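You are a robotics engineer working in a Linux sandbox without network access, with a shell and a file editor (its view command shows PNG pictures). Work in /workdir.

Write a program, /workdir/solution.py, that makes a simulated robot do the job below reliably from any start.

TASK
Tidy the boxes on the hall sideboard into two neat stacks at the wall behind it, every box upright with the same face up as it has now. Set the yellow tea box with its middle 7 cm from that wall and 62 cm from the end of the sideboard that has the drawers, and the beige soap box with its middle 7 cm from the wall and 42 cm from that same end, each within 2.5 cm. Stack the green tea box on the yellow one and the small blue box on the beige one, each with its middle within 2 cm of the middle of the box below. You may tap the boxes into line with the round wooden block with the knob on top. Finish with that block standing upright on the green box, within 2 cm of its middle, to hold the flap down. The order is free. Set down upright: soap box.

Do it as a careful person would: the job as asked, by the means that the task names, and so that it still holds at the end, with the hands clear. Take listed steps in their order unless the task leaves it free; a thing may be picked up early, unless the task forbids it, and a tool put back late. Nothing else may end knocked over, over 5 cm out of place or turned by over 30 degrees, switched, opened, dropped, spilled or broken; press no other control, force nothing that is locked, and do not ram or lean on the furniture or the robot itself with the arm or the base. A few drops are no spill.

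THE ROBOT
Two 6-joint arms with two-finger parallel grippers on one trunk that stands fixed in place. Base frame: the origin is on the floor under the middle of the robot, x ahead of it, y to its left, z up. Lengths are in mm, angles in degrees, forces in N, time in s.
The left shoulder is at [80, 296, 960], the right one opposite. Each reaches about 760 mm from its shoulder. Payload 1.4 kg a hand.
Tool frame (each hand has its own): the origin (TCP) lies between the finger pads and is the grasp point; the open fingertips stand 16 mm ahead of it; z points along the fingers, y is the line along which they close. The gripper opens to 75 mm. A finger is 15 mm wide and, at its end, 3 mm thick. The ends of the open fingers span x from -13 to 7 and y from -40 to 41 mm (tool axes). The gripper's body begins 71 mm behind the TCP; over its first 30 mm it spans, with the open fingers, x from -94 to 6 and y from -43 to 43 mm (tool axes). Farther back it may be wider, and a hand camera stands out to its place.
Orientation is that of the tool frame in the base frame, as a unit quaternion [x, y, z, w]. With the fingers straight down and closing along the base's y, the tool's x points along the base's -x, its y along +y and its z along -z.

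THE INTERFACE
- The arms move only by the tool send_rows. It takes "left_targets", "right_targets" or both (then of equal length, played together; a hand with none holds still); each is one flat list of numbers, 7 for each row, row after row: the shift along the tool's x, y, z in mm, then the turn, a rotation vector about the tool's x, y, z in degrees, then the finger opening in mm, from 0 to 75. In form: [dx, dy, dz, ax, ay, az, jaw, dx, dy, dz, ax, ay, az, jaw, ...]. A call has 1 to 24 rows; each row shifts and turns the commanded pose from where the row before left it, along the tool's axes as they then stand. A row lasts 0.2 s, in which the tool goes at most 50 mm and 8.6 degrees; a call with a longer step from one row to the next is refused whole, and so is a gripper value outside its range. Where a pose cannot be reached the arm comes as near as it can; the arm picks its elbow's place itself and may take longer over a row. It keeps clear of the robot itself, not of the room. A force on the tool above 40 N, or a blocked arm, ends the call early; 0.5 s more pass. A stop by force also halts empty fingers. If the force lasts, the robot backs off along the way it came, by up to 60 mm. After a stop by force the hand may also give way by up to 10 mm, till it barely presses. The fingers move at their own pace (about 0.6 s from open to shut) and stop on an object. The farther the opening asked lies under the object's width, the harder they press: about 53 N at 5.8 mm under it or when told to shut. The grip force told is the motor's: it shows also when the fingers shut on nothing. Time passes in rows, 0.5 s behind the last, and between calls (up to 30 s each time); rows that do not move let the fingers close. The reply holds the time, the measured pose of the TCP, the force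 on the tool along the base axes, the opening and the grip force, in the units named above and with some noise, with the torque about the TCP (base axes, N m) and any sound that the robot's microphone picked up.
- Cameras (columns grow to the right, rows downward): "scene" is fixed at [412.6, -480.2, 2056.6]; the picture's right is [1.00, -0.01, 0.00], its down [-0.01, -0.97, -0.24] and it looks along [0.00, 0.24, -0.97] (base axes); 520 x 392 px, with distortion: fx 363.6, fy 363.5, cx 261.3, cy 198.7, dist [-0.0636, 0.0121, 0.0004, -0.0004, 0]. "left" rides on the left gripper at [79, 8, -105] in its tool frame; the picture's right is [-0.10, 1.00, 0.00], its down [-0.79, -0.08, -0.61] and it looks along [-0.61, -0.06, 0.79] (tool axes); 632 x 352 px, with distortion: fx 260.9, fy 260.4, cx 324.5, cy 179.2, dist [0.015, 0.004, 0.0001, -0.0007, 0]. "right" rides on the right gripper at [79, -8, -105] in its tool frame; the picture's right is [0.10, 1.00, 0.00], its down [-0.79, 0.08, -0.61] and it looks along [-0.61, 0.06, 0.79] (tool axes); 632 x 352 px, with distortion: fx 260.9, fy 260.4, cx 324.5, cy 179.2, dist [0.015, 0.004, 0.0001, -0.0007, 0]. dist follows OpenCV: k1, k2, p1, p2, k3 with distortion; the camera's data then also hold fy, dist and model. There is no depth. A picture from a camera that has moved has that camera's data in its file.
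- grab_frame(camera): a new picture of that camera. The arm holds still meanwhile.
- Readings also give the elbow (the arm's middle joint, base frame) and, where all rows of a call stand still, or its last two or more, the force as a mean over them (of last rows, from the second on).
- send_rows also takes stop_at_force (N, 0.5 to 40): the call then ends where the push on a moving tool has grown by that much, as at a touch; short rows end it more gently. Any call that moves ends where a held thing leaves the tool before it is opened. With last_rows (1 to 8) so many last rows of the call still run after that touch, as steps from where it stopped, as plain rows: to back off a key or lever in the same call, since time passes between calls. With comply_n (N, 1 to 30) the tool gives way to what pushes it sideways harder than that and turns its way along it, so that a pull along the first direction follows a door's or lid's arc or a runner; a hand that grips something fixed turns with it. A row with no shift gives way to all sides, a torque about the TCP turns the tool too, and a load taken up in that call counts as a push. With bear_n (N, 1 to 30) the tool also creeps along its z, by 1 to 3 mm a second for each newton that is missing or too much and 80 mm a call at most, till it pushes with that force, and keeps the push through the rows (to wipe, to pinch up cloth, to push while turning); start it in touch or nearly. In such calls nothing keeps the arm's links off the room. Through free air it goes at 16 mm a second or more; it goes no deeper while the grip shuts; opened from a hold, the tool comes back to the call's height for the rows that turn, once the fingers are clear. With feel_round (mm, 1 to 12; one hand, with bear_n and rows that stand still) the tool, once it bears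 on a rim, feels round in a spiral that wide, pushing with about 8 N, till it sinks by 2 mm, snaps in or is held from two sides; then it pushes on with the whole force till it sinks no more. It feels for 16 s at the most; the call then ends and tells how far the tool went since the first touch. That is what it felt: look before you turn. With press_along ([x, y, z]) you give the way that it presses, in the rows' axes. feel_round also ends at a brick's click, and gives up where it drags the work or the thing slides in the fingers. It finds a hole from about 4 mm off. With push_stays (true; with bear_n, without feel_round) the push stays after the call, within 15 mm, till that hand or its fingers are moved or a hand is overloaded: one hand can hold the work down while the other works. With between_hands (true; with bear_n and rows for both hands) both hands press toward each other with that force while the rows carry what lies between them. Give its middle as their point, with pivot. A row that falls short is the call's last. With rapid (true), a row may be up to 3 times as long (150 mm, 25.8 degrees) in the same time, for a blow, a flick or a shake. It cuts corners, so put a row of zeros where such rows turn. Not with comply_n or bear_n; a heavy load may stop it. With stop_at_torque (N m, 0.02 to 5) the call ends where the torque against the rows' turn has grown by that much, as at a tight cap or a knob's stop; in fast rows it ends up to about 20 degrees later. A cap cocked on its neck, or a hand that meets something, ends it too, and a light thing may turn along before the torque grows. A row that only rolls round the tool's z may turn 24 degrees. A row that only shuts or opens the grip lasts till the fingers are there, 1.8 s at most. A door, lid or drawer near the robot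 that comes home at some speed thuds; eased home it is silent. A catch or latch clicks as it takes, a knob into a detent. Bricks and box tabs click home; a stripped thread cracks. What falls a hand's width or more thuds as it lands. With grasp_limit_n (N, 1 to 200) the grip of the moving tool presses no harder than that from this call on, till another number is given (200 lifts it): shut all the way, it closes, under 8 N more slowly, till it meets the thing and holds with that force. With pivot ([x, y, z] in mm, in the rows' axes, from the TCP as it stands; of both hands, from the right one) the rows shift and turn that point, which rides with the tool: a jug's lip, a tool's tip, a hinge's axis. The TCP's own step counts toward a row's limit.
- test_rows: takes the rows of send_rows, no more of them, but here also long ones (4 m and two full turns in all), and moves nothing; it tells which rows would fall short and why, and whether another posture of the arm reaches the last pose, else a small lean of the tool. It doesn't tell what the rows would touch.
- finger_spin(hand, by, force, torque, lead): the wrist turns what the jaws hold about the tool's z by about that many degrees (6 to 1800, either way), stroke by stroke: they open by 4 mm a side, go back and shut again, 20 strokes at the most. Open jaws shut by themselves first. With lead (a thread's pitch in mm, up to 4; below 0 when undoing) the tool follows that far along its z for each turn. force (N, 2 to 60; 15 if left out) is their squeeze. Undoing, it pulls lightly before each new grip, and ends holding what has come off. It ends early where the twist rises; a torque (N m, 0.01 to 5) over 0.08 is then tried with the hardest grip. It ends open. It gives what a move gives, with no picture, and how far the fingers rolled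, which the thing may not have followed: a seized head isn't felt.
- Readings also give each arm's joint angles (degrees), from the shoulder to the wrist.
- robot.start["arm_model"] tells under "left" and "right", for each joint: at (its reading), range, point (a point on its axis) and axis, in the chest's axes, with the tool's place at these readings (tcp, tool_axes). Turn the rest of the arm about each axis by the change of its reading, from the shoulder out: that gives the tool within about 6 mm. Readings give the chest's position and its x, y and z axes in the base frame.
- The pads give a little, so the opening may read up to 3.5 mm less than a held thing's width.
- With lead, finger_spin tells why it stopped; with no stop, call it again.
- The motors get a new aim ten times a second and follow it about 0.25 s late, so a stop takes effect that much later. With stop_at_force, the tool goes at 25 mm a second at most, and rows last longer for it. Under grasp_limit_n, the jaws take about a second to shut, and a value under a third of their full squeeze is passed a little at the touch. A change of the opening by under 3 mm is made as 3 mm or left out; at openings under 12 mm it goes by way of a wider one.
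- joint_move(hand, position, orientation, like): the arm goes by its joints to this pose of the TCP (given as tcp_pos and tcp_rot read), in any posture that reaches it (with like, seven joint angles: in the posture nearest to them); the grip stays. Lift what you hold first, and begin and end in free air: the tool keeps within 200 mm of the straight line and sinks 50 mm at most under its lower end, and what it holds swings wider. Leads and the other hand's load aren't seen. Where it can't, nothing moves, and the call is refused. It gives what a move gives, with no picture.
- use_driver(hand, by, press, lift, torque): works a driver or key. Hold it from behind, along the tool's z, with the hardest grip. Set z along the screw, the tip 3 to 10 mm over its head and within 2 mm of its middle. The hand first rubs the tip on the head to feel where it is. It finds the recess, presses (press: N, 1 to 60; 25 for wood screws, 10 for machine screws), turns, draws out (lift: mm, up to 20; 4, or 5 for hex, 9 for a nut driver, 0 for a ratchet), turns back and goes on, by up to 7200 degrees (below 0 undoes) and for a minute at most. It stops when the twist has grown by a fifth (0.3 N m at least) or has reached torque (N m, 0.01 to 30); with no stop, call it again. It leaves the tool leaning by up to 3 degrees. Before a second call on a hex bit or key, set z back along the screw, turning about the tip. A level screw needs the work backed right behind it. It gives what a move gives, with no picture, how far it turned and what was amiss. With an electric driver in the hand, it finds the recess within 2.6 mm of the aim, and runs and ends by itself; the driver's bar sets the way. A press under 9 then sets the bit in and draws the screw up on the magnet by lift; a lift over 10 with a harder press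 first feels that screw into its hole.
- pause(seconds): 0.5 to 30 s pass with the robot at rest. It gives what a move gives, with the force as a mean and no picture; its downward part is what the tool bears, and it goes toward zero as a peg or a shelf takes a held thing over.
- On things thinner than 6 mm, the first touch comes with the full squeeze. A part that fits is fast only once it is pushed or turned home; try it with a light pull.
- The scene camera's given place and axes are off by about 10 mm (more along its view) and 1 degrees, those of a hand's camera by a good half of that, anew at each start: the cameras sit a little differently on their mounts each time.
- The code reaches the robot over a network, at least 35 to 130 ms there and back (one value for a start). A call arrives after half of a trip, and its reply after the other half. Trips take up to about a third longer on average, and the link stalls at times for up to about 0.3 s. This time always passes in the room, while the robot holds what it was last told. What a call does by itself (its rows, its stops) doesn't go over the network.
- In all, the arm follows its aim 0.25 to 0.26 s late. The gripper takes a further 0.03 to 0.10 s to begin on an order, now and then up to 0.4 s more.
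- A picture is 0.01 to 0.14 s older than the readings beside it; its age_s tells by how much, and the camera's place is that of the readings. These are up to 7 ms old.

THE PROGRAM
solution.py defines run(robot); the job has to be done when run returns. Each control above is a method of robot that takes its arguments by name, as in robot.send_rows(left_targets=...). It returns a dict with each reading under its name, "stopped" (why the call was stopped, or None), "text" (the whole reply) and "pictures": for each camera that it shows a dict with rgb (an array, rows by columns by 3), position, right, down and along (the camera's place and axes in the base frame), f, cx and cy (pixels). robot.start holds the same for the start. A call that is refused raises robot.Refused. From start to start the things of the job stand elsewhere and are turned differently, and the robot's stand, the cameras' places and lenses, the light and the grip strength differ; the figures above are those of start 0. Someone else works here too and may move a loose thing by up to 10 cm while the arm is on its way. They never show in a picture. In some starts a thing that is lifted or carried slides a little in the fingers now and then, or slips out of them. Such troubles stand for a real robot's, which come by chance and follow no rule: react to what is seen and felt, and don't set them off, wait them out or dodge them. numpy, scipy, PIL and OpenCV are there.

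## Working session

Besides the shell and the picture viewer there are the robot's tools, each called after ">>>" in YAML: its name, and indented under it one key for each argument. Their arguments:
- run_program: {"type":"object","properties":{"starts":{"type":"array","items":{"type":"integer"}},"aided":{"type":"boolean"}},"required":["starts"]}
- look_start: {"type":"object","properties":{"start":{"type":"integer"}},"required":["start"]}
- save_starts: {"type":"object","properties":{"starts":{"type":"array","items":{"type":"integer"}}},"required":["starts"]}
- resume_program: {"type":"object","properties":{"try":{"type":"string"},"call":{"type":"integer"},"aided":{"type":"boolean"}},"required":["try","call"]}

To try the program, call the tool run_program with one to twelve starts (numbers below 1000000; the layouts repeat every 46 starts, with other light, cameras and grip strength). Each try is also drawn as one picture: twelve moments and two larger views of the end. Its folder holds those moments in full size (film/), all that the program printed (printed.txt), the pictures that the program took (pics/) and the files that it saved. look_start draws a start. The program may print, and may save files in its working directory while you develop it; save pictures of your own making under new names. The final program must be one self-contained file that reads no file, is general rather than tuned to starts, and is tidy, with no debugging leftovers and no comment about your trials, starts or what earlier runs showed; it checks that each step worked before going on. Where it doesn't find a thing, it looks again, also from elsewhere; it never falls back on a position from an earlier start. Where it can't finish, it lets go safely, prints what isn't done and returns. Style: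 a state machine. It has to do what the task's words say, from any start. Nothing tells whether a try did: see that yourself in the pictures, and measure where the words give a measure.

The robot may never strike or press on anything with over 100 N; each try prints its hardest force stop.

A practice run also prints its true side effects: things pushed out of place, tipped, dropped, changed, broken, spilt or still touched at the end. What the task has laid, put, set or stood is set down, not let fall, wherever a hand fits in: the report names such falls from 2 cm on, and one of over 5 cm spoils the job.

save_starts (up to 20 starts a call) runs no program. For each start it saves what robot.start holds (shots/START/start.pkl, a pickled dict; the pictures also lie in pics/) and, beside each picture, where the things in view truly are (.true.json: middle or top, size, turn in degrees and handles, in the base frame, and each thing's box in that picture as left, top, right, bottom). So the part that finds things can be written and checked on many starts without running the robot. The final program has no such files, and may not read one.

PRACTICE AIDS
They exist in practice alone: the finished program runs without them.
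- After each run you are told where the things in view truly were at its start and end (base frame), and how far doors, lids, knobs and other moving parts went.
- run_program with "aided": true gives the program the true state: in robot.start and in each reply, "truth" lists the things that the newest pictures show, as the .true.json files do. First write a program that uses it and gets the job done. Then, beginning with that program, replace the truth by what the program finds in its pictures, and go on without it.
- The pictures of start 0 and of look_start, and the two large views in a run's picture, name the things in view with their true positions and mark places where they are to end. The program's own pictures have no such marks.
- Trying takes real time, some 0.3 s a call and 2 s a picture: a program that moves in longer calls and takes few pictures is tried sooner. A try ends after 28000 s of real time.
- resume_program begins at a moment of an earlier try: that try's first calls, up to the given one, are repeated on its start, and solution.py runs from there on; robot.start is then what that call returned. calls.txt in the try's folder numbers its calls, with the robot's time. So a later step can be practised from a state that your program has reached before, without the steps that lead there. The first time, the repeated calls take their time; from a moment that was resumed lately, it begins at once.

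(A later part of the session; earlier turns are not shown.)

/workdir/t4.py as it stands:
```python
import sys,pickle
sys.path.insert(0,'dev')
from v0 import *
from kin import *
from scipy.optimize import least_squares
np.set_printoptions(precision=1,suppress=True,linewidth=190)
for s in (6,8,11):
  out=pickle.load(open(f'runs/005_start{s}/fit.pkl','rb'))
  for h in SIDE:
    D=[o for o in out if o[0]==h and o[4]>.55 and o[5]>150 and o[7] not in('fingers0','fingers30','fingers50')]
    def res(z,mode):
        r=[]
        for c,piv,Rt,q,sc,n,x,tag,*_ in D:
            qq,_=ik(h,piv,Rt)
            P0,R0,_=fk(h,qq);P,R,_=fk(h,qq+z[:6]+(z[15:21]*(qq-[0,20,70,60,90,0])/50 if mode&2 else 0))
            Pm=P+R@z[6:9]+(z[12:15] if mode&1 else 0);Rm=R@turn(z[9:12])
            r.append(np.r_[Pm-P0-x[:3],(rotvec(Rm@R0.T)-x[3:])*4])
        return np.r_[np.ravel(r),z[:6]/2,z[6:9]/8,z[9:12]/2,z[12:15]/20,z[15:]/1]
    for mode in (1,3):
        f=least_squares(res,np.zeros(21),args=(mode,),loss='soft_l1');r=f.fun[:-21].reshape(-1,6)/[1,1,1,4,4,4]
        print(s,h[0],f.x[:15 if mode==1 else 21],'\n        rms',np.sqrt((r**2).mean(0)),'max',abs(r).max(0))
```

View /workdir/pics/a.png

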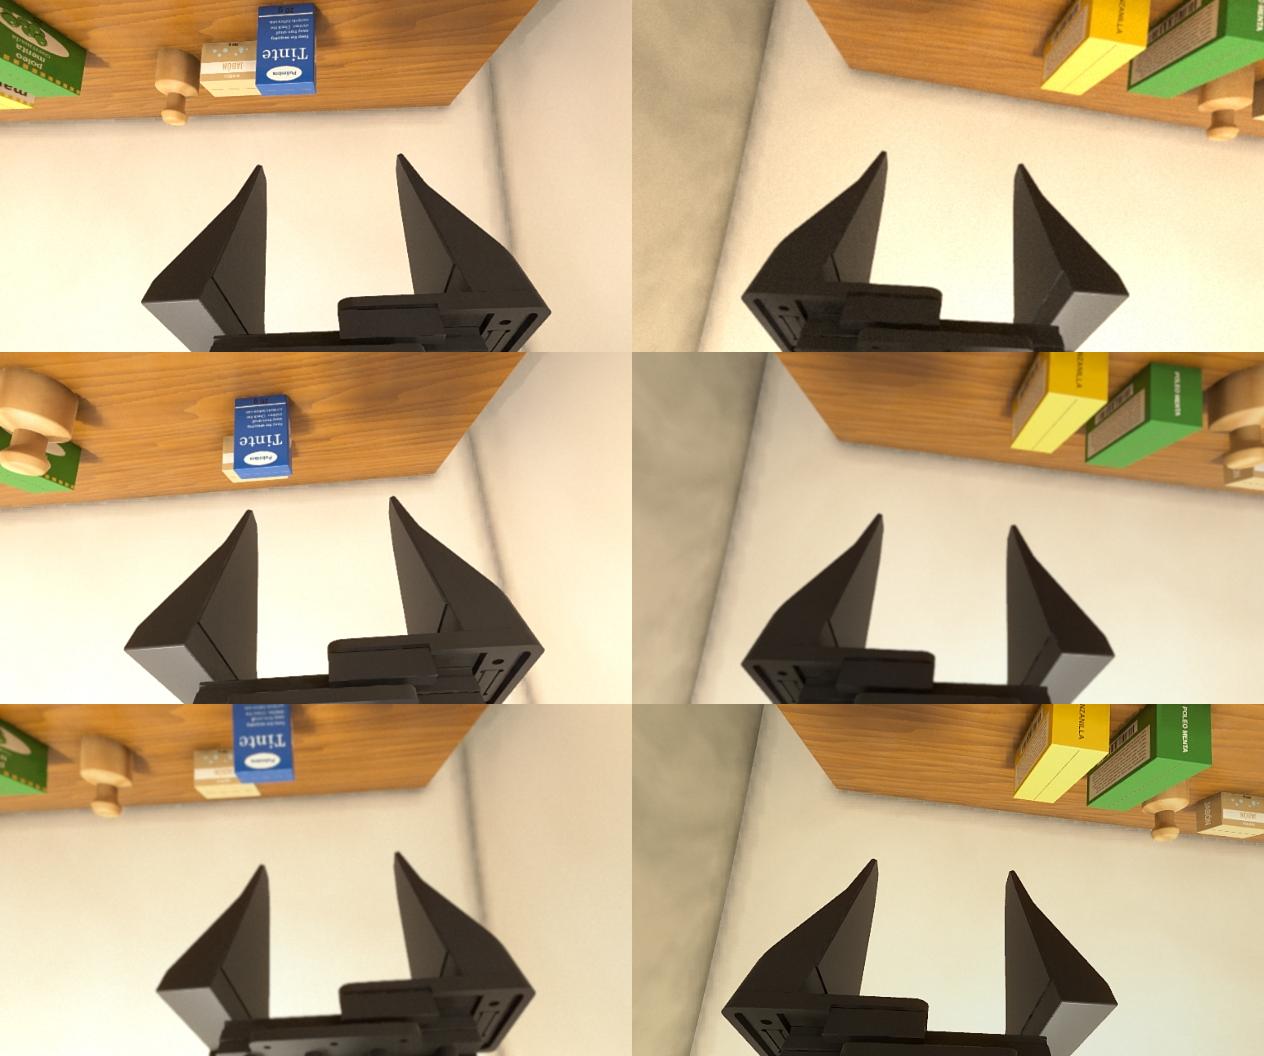

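```bash
mkdir -p /workdir/src && cd /workdir && cat > src/00_head.py <<'E'
"""Tidy the boxes on the hall sideboard into two stacks at the wall.

A state machine picks and places one thing at a time. The things are found by
fitting their outlines to the pictures; the same fits calibrate the arms. A
planner chooses hand, grip and route, and first sets a thing aside where it is
in the way or has to be turned. Lengths are in mm, angles in degrees.
"""
import itertools
from dataclasses import dataclass, field
from enum import Enum, auto

import cv2
import numpy as np
from scipy.spatial import ConvexHull
from scipy.spatial.transform import Rotation

E
cat > src/10_geometry.py <<'E'

# ------------------------------------------------------------------ geometry

X, Y, Z = np.eye(3)
inv = np.linalg.inv
norm = np.linalg.norm


def spin(axis, angle):
    """Poses turned by the given angles about axis 0, 1 or 2."""
    angle = np.radians(angle)
    i, j = (axis + 1) % 3, (axis + 2) % 3
    pose = np.tile(np.eye(4), np.shape(angle) + (1, 1))
    pose[..., i, i] = pose[..., j, j] = np.cos(angle)
    pose[..., j, i] = np.sin(angle)
    pose[..., i, j] = -pose[..., j, i]
    return pose


def shift(offset):
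    """Poses shifted by the given offsets."""
    pose = np.tile(np.eye(4), np.shape(offset)[:-1] + (1, 1))
    pose[..., :3, 3] = offset
    return pose


def standing(place, yaw=0.0):
    return shift(place) @ spin(2, yaw)


def pointing(place, yaw, pitch):
    """Tool pose whose fingers point `pitch` below the level and close level."""
    return standing(place, yaw) @ spin(1, 90.0 + np.asarray(pitch))


def place_of(pose):
    return pose[..., :3, 3]


def yaw_of(pose):
    return np.degrees(np.arctan2(-pose[..., 0, 1], pose[..., 1, 1]))


def tilt_of(pose):
    return np.degrees(np.arccos(np.clip(pose[2, 2], -1, 1)))


def wrap(angle, period=360.0):
    return (angle + period / 2) % period - period / 2


def apply(pose, points):
    return points @ np.swapaxes(pose[..., :3, :3], -1, -2) + pose[..., None, :3, 3]


def nudge(pose, twist):
    """The pose shifted by twist[:3] and turned about its origin by twist[3:]."""
    moved = shift(twist[:3]) @ pose
    moved[:3, :3] = Rotation.from_rotvec(twist[3:], degrees=True).as_matrix() @ pose[:3, :3]
    return moved


def twist_between(start, end):
    """The twist that nudges one pose into the other."""
    turn = Rotation.from_matrix(end[:3, :3] @ start[:3, :3].T).as_rotvec(degrees=True)
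    return np.r_[place_of(end) - place_of(start), turn]


def line(start, end, step=10.0):
    """Poses along the straight way between two poses."""
    twist = twist_between(start, end)
    count = int(max(norm(twist[:3]), 4 * norm(twist[3:])) / step) + 2
    return np.array([nudge(start, twist * t) for t in np.linspace(0, 1, count)])


def block_distance(points, half, rounding=0.0):
    """Signed distance from a centred block whose upright edges may be rounded."""
    x, y, z = (abs(points[..., i]) - half[i] for i in range(3))
    x, y = x + rounding, y + rounding
    flat = np.hypot(np.maximum(x, 0), np.maximum(y, 0)) + np.minimum(np.maximum(x, y), 0) - rounding
    return np.hypot(np.maximum(flat, 0), np.maximum(z, 0)) + np.minimum(np.maximum(flat, z), 0)


def corners(low, high):
    return np.array(list(itertools.product(*zip(low, high))), float)


def lathe(profile):
    angles = np.radians(np.arange(0, 360, 15))
    return [(r * np.cos(a), r * np.sin(a), z) for r, z in profile for a in angles]


class Solid:
    """The convex hull of some points."""

    def __init__(self, points):
        points = np.asarray(points, float)
        hull = ConvexHull(points)
        faces = hull.equations
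        edges = [(np.delete(hull.simplices[i], k), i, j)
                 for i, around in enumerate(hull.neighbors) for k, j in enumerate(around)
                 if i < j and faces[i, :3] @ faces[j, :3] < 0.9999]
        self.planes = np.unique(faces.round(6), axis=0)
        self.ends = points[[edge[0] for edge in edges]]
        self.sides = faces[[edge[1:] for edge in edges]]
        self.sharp = (self.sides[:, 0, :3] * self.sides[:, 1, :3]).sum(1) < 0.5

    def visible_edges(self, eye):
        facing = self.sides[..., :3] @ eye + self.sides[..., 3]
        rim = (facing[:, 0] > 0) != (facing[:, 1] > 0)
        crease = self.sharp & (facing.min(1) > 0.08 * norm(eye - self.ends.mean(1), axis=1))
        return self.ends[rim | crease]

    def hides(self, eye, points, grow):
        """Which lines of sight from the eye to the points pass through the solid."""
        a = self.planes[:, :3] @ eye + self.planes[:, 3] - grow
        b = points @ self.planes[:, :3].T + self.planes[:, 3] - grow
        cut = a / np.where(abs(a - b) < 1e-9, 1e-9, a - b)
        enter = np.where(a > b, cut, 0).max(1)
        leave = np.where(a > b, 1, np.where(a > 0, -1, np.where(b > 0, cut, 1))).min(1)
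        return enter < leave - 1e-6

E
cat > src/20_world.py <<'E'

# ------------------------------------------------------ the things and the room

TOP = 890.0                         # height of the sideboard's top
DEPTH, LENGTH = 420.0, 1120.0       # its size, from the wall and from the drawer end
FROM_WALL = 70.0                    # where the middle of a stack belongs
PLACE_TOLERANCE, STACK_TOLERANCE = 25.0, 20.0


@dataclass(eq=False)
class Thing:
    """A loose thing. Its pose is the middle of its foot, with x along its length."""
    name: str
    size: tuple
    colour: tuple                   # of its top against the wood: log R/G, log B/G, log light
    opening: float                  # of the fingers round it
    squeeze: float
    backs: tuple                    # grip points: how far short of its middle ...
    heights: tuple                  # ... and how high
    from_end: float = None          # its goal: so far from the drawer end ...
    support: "Thing" = None         # ... or on this thing
    pose: np.ndarray = None
    spins = (0.0, 180.0)
    skews = (0.0, -12.0, 12.0, -24.0, 24.0)

    def __post_init__(self):
        self.half = np.array(self.size) / 2
        self.corners = corners(self.half * (-1, -1, 0), self.half * (1, 1, 2))
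        self.solids = [Solid(self.corners)]
        self.waist = self.size[1]

    def shape_distance(self, points):
        return block_distance(points - self.half * Z, self.half)

    def distance(self, points):
        return self.shape_distance((points - place_of(self.pose)) @ self.pose[:3, :3])

    def skin(self):
        """Points round its sides."""
        along = np.linspace(-1, 1, int(self.size[0] / 20) + 2)
        rim = [(a, b) for a in along for b in (-1, 1)] + [(-1, 0), (1, 0)]
        return np.array([(a, b, c) for a, b in rim for c in (0, 1)]) * self.half

    def middle(self):
        return place_of(self.pose) + self.pose[:3, 2] * self.half[2]

    def height(self):
        return apply(self.pose, self.corners)[:, 2].max()


class Block(Thing):
    """The round wooden block, which is held by its knob."""
    spins = tuple(np.arange(0.0, 360.0, 15.0))
    skews = (0.0,)

    def __post_init__(self):
        super().__post_init__()
        self.solids = [Solid(lathe(profile)) for profile in (
            [(28, 0), (29, 3), (29, 50), (12.5, 59)],
            [(12.5, 59), (12.5, 82)],
            [(12, 82), (17.5, 91), (17, 96), (10, 102)])]
        self.waist = 34.0

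    def shape_distance(self, points):
        return np.minimum(block_distance(points - 27 * Z, (29, 29, 27), 29),
                          block_distance(points - 78 * Z, (17.5, 17.5, 24), 17.5))

    def skin(self):
        return np.array(lathe([(29, 0), (29, 50)]))[::2]


def things_of_the_job():
    """The things, in the order in which they are best put in place."""
    soap = Thing("beige soap box", (92, 42, 60), (-0.24, 0.37, 0.65), 75, 30,
                 (0, 12, 24), (42, 50), from_end=420)
    blue = Thing("small blue box", (66, 26, 100), (-0.68, 1.09, 0.05), 58, 15,
                 (0, 10, 18), (62, 75, 86), support=soap)
    yellow = Thing("yellow tea box", (120, 62, 72), (-0.24, -0.5, 0.44), 75, 15,
                   (0, 14, 28, 40), (48, 56, 63), from_end=620)
    green = Thing("green tea box", (120, 62, 72), (-0.88, 0.04, 0.13), 75, 15,
                  (0, 14, 28, 40), (48, 56, 63), support=yellow)
    block = Block("wooden block", (58, 58, 102), (-0.17, 0.29, 0.59), 68, 25,
                  (0,), (86,), support=green)
    return [soap, blue, yellow, green, block]


class Room:
    """The sideboard, the walls round it and the robot's own stand."""

    def __init__(self, wall, end):
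        self.wall, self.end = wall, end

    def distance(self, points):
        x, y = points[..., 0], points[..., 1]
        walls = np.minimum(self.wall - x, np.minimum(self.end - y, y - self.end + LENGTH + 100))
        top = block_distance(points - (self.wall, self.end, 0), (DEPTH, LENGTH, TOP))
        return np.minimum.reduce([walls, top, block_distance(points, (185, 420, 925))])

    def goal(self, thing):
        """Where the middle of the thing's foot belongs."""
        below = thing.support
        if below is None:
            return np.array([self.wall - FROM_WALL, self.end - thing.from_end, TOP])
        foot = place_of(below.pose) if self.in_place(below) else self.goal(below)
        return foot + below.size[2] * Z

    def miss(self, thing):
        return norm((thing.middle() - self.goal(thing))[:2])

    def in_place(self, thing, spare=4.0):
        """Whether the thing stands upright at its goal, with some tolerance to spare."""
        if thing.pose is None or thing.support and not self.in_place(thing.support, spare):
            return False
        tolerance = STACK_TOLERANCE if thing.support else PLACE_TOLERANCE
        return (self.miss(thing) < tolerance - spare and tilt_of(thing.pose) < 10
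                and abs(thing.pose[2, 3] - self.goal(thing)[2]) < 10)

E
cat > src/30_kinematics.py <<'E'

# -------------------------------------------------------------------- the arms

UPPER_ARM, FOREARM, WRIST = 264.0, np.hypot(245.0, 60.0), 74.0
ELBOW_CRANK = np.degrees(np.arctan2(60.0, 245.0))
FLANGE_TO_TCP = np.array([44.0, 0.0, 166.2])
JOINT_LOW = np.array([-148.0, -88.0, 2.0, -88.0, 12.0, -118.0])
JOINT_HIGH = np.array([173.0, 118.0, 175.0, 88.0, 168.0, 118.0])
# Sections of a finger in tool axes: z, x of its back, thickness.
FINGER = ((16, -13, 3), (4, -19, 5), (-10, -30, 8), (-25, -45, 15), (-45, -73, 24), (-62, -94, 28))


def hand_balls(opening, camera):
    """Balls (x, y, z, radius) that fill the hand, with the clearance that each part needs."""
    balls = [(x, side * (opening + thick) / 2, min(z, 14.5), thick / 2)
             for z, back, thick in FINGER for side in (-1, 1)
             for x in np.linspace(back + thick / 2, 7 - thick / 2, 3)]
    balls += [(x, y, -78, 16) for x in (-82, -44, -6) for y in (-38, -13, 13, 38)]
    balls += [(-44, 0, z, 42) for z in (-120, -160, -200)]
    balls += [(30, 0, -112, 18), (55, 0, -112, 18), (*(camera + (4, 0, -5)), 24)]
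    return np.array(balls, float)


class Kinematics:
    """An arm's geometry and what is known about its errors.

    The errors are six joint offsets, a shift of the shoulder and a twist of the
    hand camera on its mount. Joint angles are always those that the motors read.
    """
    PRIOR = np.array([1.5, 1.5, 1.5, 4.5, 2.5, 1.5, 20, 20, 15, 5, 5, 5, 1, 1, 1])

    def __init__(self, name, mount):
        self.name = name
        self.side = -1 if name == "left" else 1
        self.shoulder = np.array([60.0, -300.0 * self.side, 960.0])
        self.mount = mount
        self.errors = np.zeros(15)
        self.covariance = np.diag(self.PRIOR ** 2)
        self.home = self.inverse(pointing((275, -300 * self.side, 1075), 0, 40))[0]

    def chain(self, joints):
        """Poses of the elbow, the wrist and the tool of the ideal arm."""
        a, b, c, d, e, f = np.moveaxis(joints, -1, 0)
        elbow = (standing(self.shoulder, self.side * a) @ shift(20 * X)
                 @ spin(1, b) @ shift(UPPER_ARM * Z))
        wrist = elbow @ spin(1, c) @ shift((-60, 0, 245))
        tool = (wrist @ spin(1, d) @ shift(WRIST * Z) @ spin(0, self.side * (e - 90))
                @ spin(2, self.side * f) @ shift(FLANGE_TO_TCP))
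        return elbow, wrist, tool

    def inverse(self, tool):
        """Joint angles of the ideal arm, and by how much it could still stretch."""
        axes = tool[..., :3, :3]
        x, y, z = np.moveaxis(place_of(tool) - axes @ FLANGE_TO_TCP - self.shoulder, -1, 0)
        swing = np.arctan2(y, x)
        cos, sin = np.cos(swing)[..., None], np.sin(swing)[..., None]
        outward = cos * axes[..., 0, :] + sin * axes[..., 1, :]
        across = cos * axes[..., 1, :] - sin * axes[..., 0, :]
        dip = np.arctan2(outward[..., 2], axes[..., 2, 2]) % (2 * np.pi)
        out, up = np.hypot(x, y) - 20 - WRIST * np.sin(dip), z - WRIST * np.cos(dip)
        span = np.hypot(out, up)
        bend = np.arccos(np.clip((span ** 2 - UPPER_ARM ** 2 - FOREARM ** 2)
                                 / (2 * UPPER_ARM * FOREARM), -1, 1))
        lean = np.arctan2(out, up) - np.arctan2(FOREARM * np.sin(bend),
                                                UPPER_ARM + FOREARM * np.cos(bend))
        joints = np.degrees(np.stack([
            self.side * swing, lean, bend, dip - lean - bend,
            -self.side * np.arcsin(np.clip(across[..., 2], -1, 1)),
            self.side * np.arctan2(across[..., 0], across[..., 1])], -1))
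        return joints + (0, 0, ELBOW_CRANK, -ELBOW_CRANK, 90, 0), UPPER_ARM + FOREARM - span

    def tool_at(self, joints, errors=None):
        errors = self.errors if errors is None else errors
        return shift(errors[6:9]) @ self.chain(joints + errors[:6])[2]

    def camera_at(self, joints, errors=None):
        errors = self.errors if errors is None else errors
        return self.tool_at(joints, errors) @ nudge(self.mount, errors[9:])

    def joints_for(self, tool):
        return self.inverse(shift(-self.errors[6:9]) @ tool)[0] - self.errors[:6]

    def strain(self, tool):
        """A cost that grows toward the limits of the arm and is infinite beyond them."""
        joints, slack = self.inverse(shift(-self.errors[6:9]) @ tool)
        joints = joints - self.errors[:6]
        play = np.minimum(joints - JOINT_LOW, JOINT_HIGH - joints).min(-1)
        cost = 4 * np.exp(-np.maximum(slack, 0) / 14) + 3 * np.exp(-np.maximum(play, 0) / 6)
        return np.where((slack > 6) & (play > 3), cost, np.inf)

    def balls(self, tool, opening):
        """Centres and radii of balls that fill the hand and the forearm."""
        hand = hand_balls(opening, place_of(self.mount))
        elbow, wrist, _ = self.chain(self.joints_for(tool) + self.errors[:6])
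        share = np.linspace(0, 1, 5)[:, None]
        forearm = (place_of(elbow)[..., None, :] * share
                   + place_of(wrist)[..., None, :] * (1 - share) + self.errors[6:9])
        return (np.concatenate([apply(tool, hand[:, :3]), forearm], -2),
                np.r_[hand[:, 3], np.full(5, 50.0)])

    def distance(self, points):
        """Distance from this arm while it waits at home."""
        return block_distance(points - (130, -300 * self.side, 1180), (170, 90, 200))

E
cat > src/40_planner.py <<'E'

# -------------------------------------------------------------------- planning

HOVER = 18.0        # a carried thing stays this high above what it passes
LEAD = 80.0         # length of the straight way into and out of a grip
BLOCKED = 100.0     # cost of a loose thing in the way


def crowding(gap, wanted=10.0):
    return 3 * (np.clip(wanted - gap, 0, wanted) / wanted) ** 2


@dataclass
class Stance:
    """How a hand takes or leaves a thing: the thing's pose, the tool's and its way out."""
    pose: np.ndarray
    tool: np.ndarray
    lead: np.ndarray

    def clear_of_it(self):
        return shift(self.lead) @ self.tool


@dataclass
class Move:
    arm: Kinematics
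    thing: Thing
    pick: Stance
    put: Stance
    cost: float
    route: list = field(default_factory=list)


class Planner:
    """Chooses the next pick and place, and the ways there."""

    def __init__(self, room, things, arms):
        self.room, self.things, self.arms = room, things, arms

    def others(self, thing):
        return [t for t in self.things if t is not thing and t.pose is not None]

    def rate(self, arm, tools, opening, things, cargo=None):
        """The cost of each of several series of tool poses; cargo is points in tool axes."""
        cost = arm.strain(tools).max(1)
        able = np.isfinite(cost)
        centres, radii = arm.balls(tools[able], opening)
        extra = np.zeros(able.sum())
        for obstacle in [self.room] + [a for a in self.arms if a is not arm] + things:
            gap = (obstacle.distance(centres) - radii).min((1, 2), initial=np.inf)
            if cargo is not None and obstacle in things:
                load = obstacle.distance(apply(tools[able], cargo))
                gap = np.minimum(gap, load.min((1, 2), initial=np.inf) - 6)
            loose = obstacle in things and not self.room.in_place(obstacle)
            extra += crowding(gap) + np.where(gap < 0, BLOCKED if loose else np.inf, 0)
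        cost[able] += extra
        return cost

    @staticmethod
    def grips(thing, skews):
        """Tool poses in the thing's axes, their costs and their pitches."""
        pitch, back, height, skew = np.array(list(itertools.product(
            range(0, 91, 5), thing.backs, thing.heights, skews)), float).T
        tools = pointing(np.c_[-back, 0 * back, height], skew, pitch)
        pad = apply(tools, np.array([[-3.0, 0, 6]]))[:, 0]
        bite = np.minimum(thing.size[2] - pad[:, 2], thing.half[0] + pad[:, 0])
        hand = hand_balls(thing.opening, np.array([79.0, 0, -105]))
        gap = (thing.shape_distance(apply(tools, hand[:, :3])) - hand[:, 3]).min(1)
        cost = (np.exp((12 - bite) / 4) + thing.squeeze / 12 * (back / 35) ** 2
                + (skew / 10) ** 2 + crowding(gap, 6))
        return tools[gap > 1], cost[gap > 1], pitch[gap > 1]

    def stances(self, arm, thing, poses, grips, spins=None):
        """For each pose of the thing and each grip the least cost, and a maker of that stance."""
        turned = poses[:, None, None] @ spin(2, thing.spins if spins is None else spins)
        tools = turned @ grips[:, None]
        along = -tools[..., :3, 2]
        steep = along * (1, 1, 0) * 0.3 + Z
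        leads = LEAD * np.stack([along, steep / norm(steep, axis=-1, keepdims=True)], -2)
        tools = np.broadcast_to(tools[..., None, :, :], leads.shape[:-1] + (4, 4))
        costs = arm.strain(tools[..., :1, :, :]) + np.zeros(2)
        able = np.isfinite(costs)
        offsets = np.stack([0 * leads[able], 0 * leads[able] + HOVER * Z,
                            leads[able] / 2, leads[able]], 1)
        costs[able] = self.rate(arm, shift(offsets) @ tools[able][:, None],
                                thing.opening, self.others(thing))
        costs = costs + (0, 0.7)

        def stance(p, g):
            s, k = np.unravel_index(costs[p, g].argmin(), costs.shape[2:])
            return Stance(turned[p, 0, s], tools[p, g, s, k], leads[p, g, s, k])
        return costs.min((2, 3)), stance

    def goals(self, thing):
        """Poses at the thing's goal and their costs; some of its tolerance may buy reach."""
        goal = self.room.goal(thing)
        if thing.support is None:
            return standing([goal - self.setback() * X]), np.zeros(1)
        yaw = yaw_of(thing.support.pose) if self.room.in_place(thing.support) else 0.0
        short = np.array([0.0, 4.0, 8.0])
        return standing(goal - short[:, None] * X, yaw), short / 3

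    def setback(self):
        """How much farther from the wall the stacks stand, so that their tops can be reached."""
        top = self.things[-1]
        knob = self.room.goal(top) + (top.heights[0] + HOVER) * Z
        knob[0] = self.room.wall - FROM_WALL
        for setback in (4.0, 8.0):
            tools = pointing(knob - setback * X, np.array(top.spins), 15)
            if any(np.isfinite(arm.strain(tools)).any() for arm in self.arms):
                return setback
        return 12.0

    def moves(self, thing, targets, extra, skews, limit):
        """The cheapest moves of the thing to any of the targets, one for each arm and pitch."""
        grips, cost, pitch = self.grips(thing, skews)
        found = []
        for arm in self.arms:
            pick_cost, pick = self.stances(arm, thing, thing.pose[None], grips)
            chosen = self.shortlist(cost + pick_cost[0], pitch, limit)
            put_cost, put = self.stances(arm, thing, targets, grips[chosen])
            total = (cost + pick_cost[0])[chosen] + put_cost + extra[:, None]
            for p in range(len(targets)):
                found += [Move(arm, thing, pick(0, chosen[g]), put(p, g), total[p, g])
                          for g in self.shortlist(total[p], pitch[chosen], 1)[:3]]
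        return sorted(found, key=lambda move: move.cost)

    @staticmethod
    def shortlist(cost, pitch, limit):
        """The cheapest few grips of each pitch, the cheapest first."""
        order = [i for i in np.argsort(cost) if np.isfinite(cost[i])]
        return np.array([i for n, i in enumerate(order)
                         if (pitch[order[:n]] == pitch[i]).sum() < limit], int)

    def deliveries(self, thing):
        return self.moves(thing, *self.goals(thing), skews=(0.0,), limit=12)

    def parkings(self, thing, spoiled=None):
        """Moves to free spots, from which the thing can later be taken to its goal."""
        spots, cost = self.free_spots(thing, spoiled)
        grips, grip_cost, pitch = self.grips(thing, (0.0,))
        goals, goal_cost = self.goals(thing)
        onward = np.full(len(spots), np.inf)
        for arm in self.arms:
            put = self.stances(arm, thing, goals, grips)[0] % BLOCKED
            put = np.nan_to_num(put + goal_cost[:, None], nan=np.inf).min(0) + grip_cost
            chosen = self.shortlist(put, pitch, 1)[:6]
            pick = self.stances(arm, thing, spots, grips[chosen])[0]
            onward = np.minimum(onward, (pick + put[chosen]).min(1, initial=np.inf))
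        cost = cost + np.minimum(onward, 40)
        best = np.argsort(cost)[:40]
        return self.moves(thing, spots[best], cost[best], thing.skews, limit=1)

    def free_spots(self, thing, spoiled):
        """Poses on the sideboard clear of the other things and of a move, and their costs."""
        room = self.room
        reach = thing.half[0]
        x, y = np.meshgrid(np.arange(room.wall - DEPTH + reach + 20, room.wall - 160, 25),
                           np.arange(room.end - LENGTH + 100, room.end - 80, 30))
        places = np.c_[x.ravel(), y.ravel(), np.full(x.size, TOP)]
        skin = thing.skin() + places[:, None]
        gap = np.min([t.distance(skin).min(1) for t in self.others(thing)], 0, initial=500)
        if spoiled is not None:
            centres, radii = self.swept(spoiled)
            gap = np.minimum(gap, (thing.shape_distance(centres - places[:, None]) - radii).min(1))
        cost = crowding(gap, 50) + norm(places - place_of(thing.pose), axis=1) / 90
        cost += norm(places - room.goal(thing), axis=1) / 150
        for other in self.others(thing):
            if not room.in_place(other) and other.support is None:
                aside = abs(places[:, 1] - room.goal(other)[1]) - thing.half[1]
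                cost += crowding(aside - 40, 40)
        return standing(places[gap > 18]), cost[gap > 18]

    def swept(self, move):
        """The balls that the hand and the thing fill at both ends of a move."""
        tools = np.array([shift(stance.lead * share) @ stance.tool
                          for stance in (move.pick, move.put) for share in (0, 0.5, 1)])
        centres, radii = move.arm.balls(tools, move.thing.opening)
        skin = apply(move.put.pose, move.thing.skin())
        return (np.vstack([*centres, skin]),
                np.r_[np.tile(radii, len(tools)), np.full(len(skin), 6.0)])

    def blockers(self, move):
        centres, radii = self.swept(move)
        return [t for t in self.others(move.thing) if (t.distance(centres) - radii).min() < 0]

    def route(self, arm, thing, grip, start, end):
        """The cheapest way to carry a thing, as its poses, and the cost; low ways are cheap."""
        lifted, above = place_of(start) + HOVER * Z, place_of(end) + HOVER * Z
        gate = above - end[:3, 0] * (thing.size[0] + 25) * (end[2, 3] > TOP + 10)
        yaws = yaw_of(start) + wrap(yaw_of(end) - yaw_of(start)) * np.array([0, 1])
        ways = []
        for height, dx, dy, turned in itertools.product(
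                (0, 75, 105, 150), (0, -60, 60, -120, 120), (0, -70, 70), (0.5, 0, 1)):
            level = max(TOP + HOVER + height, lifted[2])
            via = np.r_[(lifted + gate)[:2] / 2 + (dx, dy), level]
            ways.append([(*lifted, yaws[0]), (*lifted[:2], level, yaws[0]),
                         (*via, np.interp(turned, (0, 1), yaws)),
                         (*gate[:2], max(level, gate[2]), yaws[1]),
                         (*gate, yaws[1]), (*above, yaws[1])])
        ways = np.array(ways)
        legs = norm(np.diff(ways[..., :3], axis=1), axis=2)
        drop = (ways[:, 1:, 2] + ways[:, :-1, 2]) / 2 - TOP
        prices = (legs * (1 + drop / 25)).sum(1) / 500
        best = (None, np.inf)
        for i in np.argsort(prices, kind="stable"):
            if prices[i] > best[1]:
                break
            points = np.vstack([np.linspace(a, b, int(max(norm(b[:3] - a[:3]), abs(b - a)[3] * 2)
                                                      / 14) + 2)
                                for a, b in zip(ways[i], ways[i, 1:])])
            tools = standing(points[:, :3], points[:, 3]) @ grip
            cost = prices[i] + self.rate(arm, tools[None], thing.waist, self.others(thing),
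                                         apply(inv(grip), thing.skin()))[0]
            if cost < min(best[1], BLOCKED):
                best = (standing(ways[i, :, :3], ways[i, :, 3]), cost)
        return best

    def transit(self, arm, start, end, opening):
        """Joint angles along a clear way of the empty hand between two tool poses, or None."""
        things = self.others(None)
        best = (None, BLOCKED)
        for rise, back in ((0, 0), (40, 0), (80, 0), (80, 60), (130, 0), (130, 80), (180, 120)):
            for first, last in ((0, 1), (1, 0), (1, 1)) if rise else ((0, 0),):
                offset = np.array([-back, 0, rise])
                leave = line(start, shift(first * offset) @ start)
                arrive = line(shift(last * offset) @ end, end)
                if not np.isfinite(arm.strain(np.r_[leave[1:], arrive])).all():
                    continue
                leave, arrive = arm.joints_for(leave), arm.joints_for(arrive)
                joints = np.r_[leave, np.linspace(leave[-1], arrive[0], 30), arrive]
                centres, radii = arm.balls(arm.tool_at(joints), opening)
                gaps = np.min([(obstacle.distance(centres) - radii).min(1) for obstacle in
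                               [self.room, *things, *(a for a in self.arms if a is not arm)]], 0)
                cost = crowding(gaps, 30).sum() / 3 + (rise + back) * (first + last) / 150
                if gaps.min() > min(4, gaps[0] - 1, gaps[-1] - 1) and cost < best[1]:
                    best = (joints, cost)
        return best[0]

    def workable(self, moves):
        """The best of the first few moves that have clear ways."""
        done = []
        for move in [m for m in moves if m.cost < BLOCKED][:16]:
            if done and move.cost > min(m.cost for m in done) - 1:
                break
            arm, thing = move.arm, move.thing
            move.route, price = self.route(arm, thing, inv(move.pick.pose) @ move.pick.tool,
                                           move.pick.pose, move.put.pose)
            if move.route is not None and self.transit(
                    arm, arm.tool_at(arm.home), move.pick.clear_of_it(), thing.opening) is not None:
                move.cost += price
                done.append(move)
        return min(done, key=lambda move: move.cost, default=None)

    def next_move(self):
        """A move that puts a thing in place or, failing that, makes one possible."""
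        loose = [t for t in self.others(None) if not self.room.in_place(t)]
        due = [t for t in loose if t.support is None or self.room.in_place(t.support)]
        if len(loose) > 1 and self.things[-1] in due:
            due.remove(self.things[-1])
        for thing in due:
            wanted = self.deliveries(thing)
            move = self.workable(wanted)
            if move:
                return move
            blockers = self.blockers(wanted[0]) if wanted else []
            queue = [(t, wanted[0]) for t in blockers] + [(thing, None)]
            for candidate, spoiled in queue:
                moves = self.parkings(candidate, spoiled)
                move = self.workable(moves)
                if move:
                    return move
                queue += [(t, moves[0]) for t in (self.blockers(moves[0]) if moves else [])
                          if t not in dict(queue)]
        return None

E
cat > build.py <<'E'
import sys,glob
src=''.join(open(f).read() for f in sorted(glob.glob('/workdir/src/*.py'))).rstrip()+'\n'
open('/workdir/main.py','w').write(src)
if len(sys.argv)>1:
    open('/workdir/solution.py','w').write(src+(open('/workdir/dev/'+sys.argv[1]+'.py').read() if sys.argv[1]!='final' else ''))
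E
cat > off.py <<'E'
import json,pickle,sys,time
from main import *
np.set_printoptions(precision=1,suppress=True,linewidth=190)
NAMES={'laun':0,'dye ':1,'camo':2,'mint':3,'grat':4}
def truth_poses(tr):
    return {NAMES[t['name'][:4]]:standing([*t['centre'][:2],t['foot_top_z'][0]],t['yaw']) for t in tr if t['name'][:4] in NAMES}
def truth_room(tr):
    dr=[t for t in tr if 'drawer' in t['name']][0]['centre'];return Room(dr[0]+285,dr[1]+260)
def layout(s):
    tr=json.load(open(f'/workdir/shots/{s}/pics/000_scene.true.json'))['things']
    things=things_of_the_job()
    for k,p in truth_poses(tr).items(): things[k].pose=p
    return truth_room(tr),things
def describe(m):
    g=inv(m.pick.pose)@m.pick.tool;p=np.degrees(np.arcsin(-g[2,2]))
    return f"{m.thing.name.split()[-3 if m.thing.name[0] in 'yg' else -2 if m.thing.name[0] in 'sb' else -1][:4]}:{m.arm.name[0]} p{p:.0f} b{-g[0,3]:.0f} h{g[2,3]:.0f} s{yaw_of(g):.0f} >{m.put.pose[0,3]:.0f},{m.put.pose[1,3]:.0f} z{m.route[2][2,3]-TOP:.0f} c{m.cost:.0f}"
def sim(s,rng=None,shove=False):
    room,things=layout(s);arms=[Kinematics(h,shift([79,8*k,-105])) for h,k in(('left',1),('right',-1))]
    if rng is not None:
        for a in arms:
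            a.errors[:6]=rng.normal(size=6)*[.7,.7,.7,3.5,1.5,1]
            q=a.inverse(pointing((450,-250*a.side,1000),0,60))[0];a.errors[6:9]=place_of(a.chain(q)[2])-place_of(a.tool_at(q))
    if shove:
        while True:
            t=things[rng.integers(5)];a=rng.uniform(0,6.3);old=t.pose;t.pose=standing(place_of(old)+rng.uniform(40,100)*np.array([np.cos(a),np.sin(a),0]),yaw_of(old)+rng.uniform(-20,20));sk=apply(t.pose,t.skin())
            if min(o.distance(sk).min() for o in things if o is not t)>10 and sk[:,0].min()>room.wall-415: break
            t.pose=old
    P=Planner(room,things,arms);out=[];t0=time.time()
    for k in range(13):
        if all(room.in_place(t) for t in things): break
        m=P.next_move()
        if m is None: out.append('STUCK');break
        out.append(describe(m));m.thing.pose=m.put.pose
        if P.transit(m.arm,m.put.clear_of_it(),m.arm.tool_at(m.arm.home),m.thing.opening) is None: out.append('NOHOME')
    return f"{s:2d} {'OK ' if all(room.in_place(t) for t in things) else 'BAD'} n={len(out)} {time.time()-t0:.0f}s  "+' | '.join(out)
if __name__=='__main__':
    for s in sys.argv[1:]: print(sim(int(s)),flush=True)
E
python build.py; export OMP_NUM_THREADS=1 OPENBLAS_NUM_THREADS=1; timeout 500 python off.py 0 4 6 24 32
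```

```text
 0 OK  n=6 3s  soap:r p30 b-0 h50 s-12 >571,-10 z18 c9 | soap:r p30 b24 h50 s-0 >676,-10 z18 c5 | blue:r p15 b18 h86 s-0 >676,-10 z18 c5 | yell:r p45 b-0 h56 s-0 >676,-210 z18 c10 | gree:r p30 b14 h48 s-0 >676,-210 z18 c2 | bloc:r p10 b-0 h86 s-0 >676,-210 z18 c6
 4 OK  n=8 6s  blue:r p15 b18 h86 s-0 >483,50 z18 c8 | soap:l p45 b-0 h42 s24 >521,260 z18 c8 | soap:l p35 b-0 h42 s-0 >676,140 z18 c1 | blue:l p20 b-0 h75 s-0 >676,140 z18 c2 | gree:r p50 b-0 h48 s-0 >435,20 z18 c6 | yell:r p30 b14 h48 s-0 >676,-60 z18 c2 | gree:r p15 b14 h48 s-0 >676,-60 z18 c3 | bloc:r p-0 b0 h86 s0 >676,-60 z18 c6
 6 OK  n=8 7s  soap:l p50 b-0 h50 s12 >546,170 z18 c11 | soap:l p35 b-0 h42 s-0 >676,140 z18 c2 | blue:l p40 b-0 h62 s24 >483,260 z18 c8 | blue:l p20 b-0 h75 s-0 >676,140 z18 c2 | gree:r p45 b-0 h48 s-0 >410,50 z18 c5 | yell:r p30 b14 h56 s-0 >676,-60 z18 c2 | gree:r p15 b14 h48 s-0 >676,-60 z18 c4 | bloc:r p15 b-0 h86 s0 >676,-60 z123 c10
24 BAD n=13 5s  soap:r p40 b-0 h42 s-0 >471,40 z18 c43 | soap:l p50 b-0 h42 s-0 >471,40 z18 c42 | soap:l p50 b-0 h42 s-0 >471,40 z18 c42 | soap:l p50 b-0 h42 s-0 >471,40 z18 c42 | soap:l p50 b-0 h42 s-0 >471,40 z18 c42 | soap:l p50 b-0 h42 s-0 >471,40 z18 c42 | soap:l p50 b-0 h42 s-0 >471,40 z18 c42 | soap:l p50 b-0 h42 s-0 >471,40 z18 c42 | soap:l p50 b-0 h42 s-0 >471,40 z18 c42 | soap:l p50 b-0 h42 s-0 >471,40 z18 c42 | soap:l p50 b-0 h42 s-0 >471,40 z18 c42 | soap:l p50 b-0 h42 s-0 >471,40 z18 c42 | soap:l p50 b-0 h42 s-0 >471,40 z18 c42
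32 OK  n=8 6s  soap:l p35 b12 h42 s-0 >718,190 z18 c3 | blue:l p35 b-0 h62 s24 >533,280 z18 c9 | blue:l p20 b10 h75 s-0 >718,190 z18 c2 | gree:l p40 b-0 h56 s-0 >460,100 z18 c7 | yell:r p25 b40 h56 s-0 >718,-10 z18 c7 | gree:r p5 b14 h48 s-0 >718,-10 z18 c5 | bloc:l p35 b-0 h86 s-0 >454,10 z18 c9 | bloc:r p-0 b-0 h86 s-0 >714,-10 z93 c11/workdir/main.py:504: RuntimeWarning: invalid value encountered in remainder
  put = self.stances(arm, thing, goals, grips)[0] % BLOCKED
```

```bash
cd /workdir; python t4.py 2>&1 | awk 'NR%4==1 || NR%4==2'
```

```text
6 l [-1.8  0.   0.5  2.1 -3.3 -0.1  4.9 -2.3 -3.6  0.5 -0.   0.2  7.1 -2.4 -1.2] 
        rms [0.5 0.8 1.  0.1 0.1 0.1] max [1.3 1.5 2.  0.3 0.2 0.3]
6 r [  0.4   0.1  -0.9  -2.5   0.8  -1.7   6.5   1.2 -10.6   0.5  -0.4  -1.8 -12.7   2.1  -4.7] 
        rms [0.6 1.  0.6 0.1 0.1 0.2] max [1.2 1.7 1.2 0.2 0.1 0.3]
8 l [ -0.2  -0.   -1.2   8.    0.8  -0.3   3.5   1.3  -3.1  -0.7  -0.4   0.2  27.6  -5.1 -10.6] 
        rms [1.1 0.7 1.  0.2 0.1 0.2] max [2.3 2.1 1.9 0.4 0.2 0.4]
8 r [ -0.4  -0.1  -0.1   0.8  -0.5  -1.6  11.2   2.9 -12.9  -0.2  -0.4  -1.9   2.7   3.4  -8.6] 
        rms [0.5 0.8 1.7 0.3 0.1 0.1] max [1.5 1.6 3.6 0.7 0.3 0.3]
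11 l [ -0.    0.3  -0.7  -1.8   1.2   1.2   5.   -3.3 -14.6  -0.   -0.3  -1.  -12.8  -1.   -5.4] 
        rms [0.8 1.2 0.7 0.1 0.1 0.1] max [1.6 4.  1.3 0.1 0.2 0.3]
11 r [-0.2  0.4 -0.4 -0.3 -0.9 -1.3  8.4  5.7 -7.9  0.1 -0.5 -1.7 -3.7 -0.5 -1.8] 
        rms [0.4 1.1 1.  0.3 0.1 0.1] max [0.7 2.5 2.1 0.5 0.2 0.3]
```

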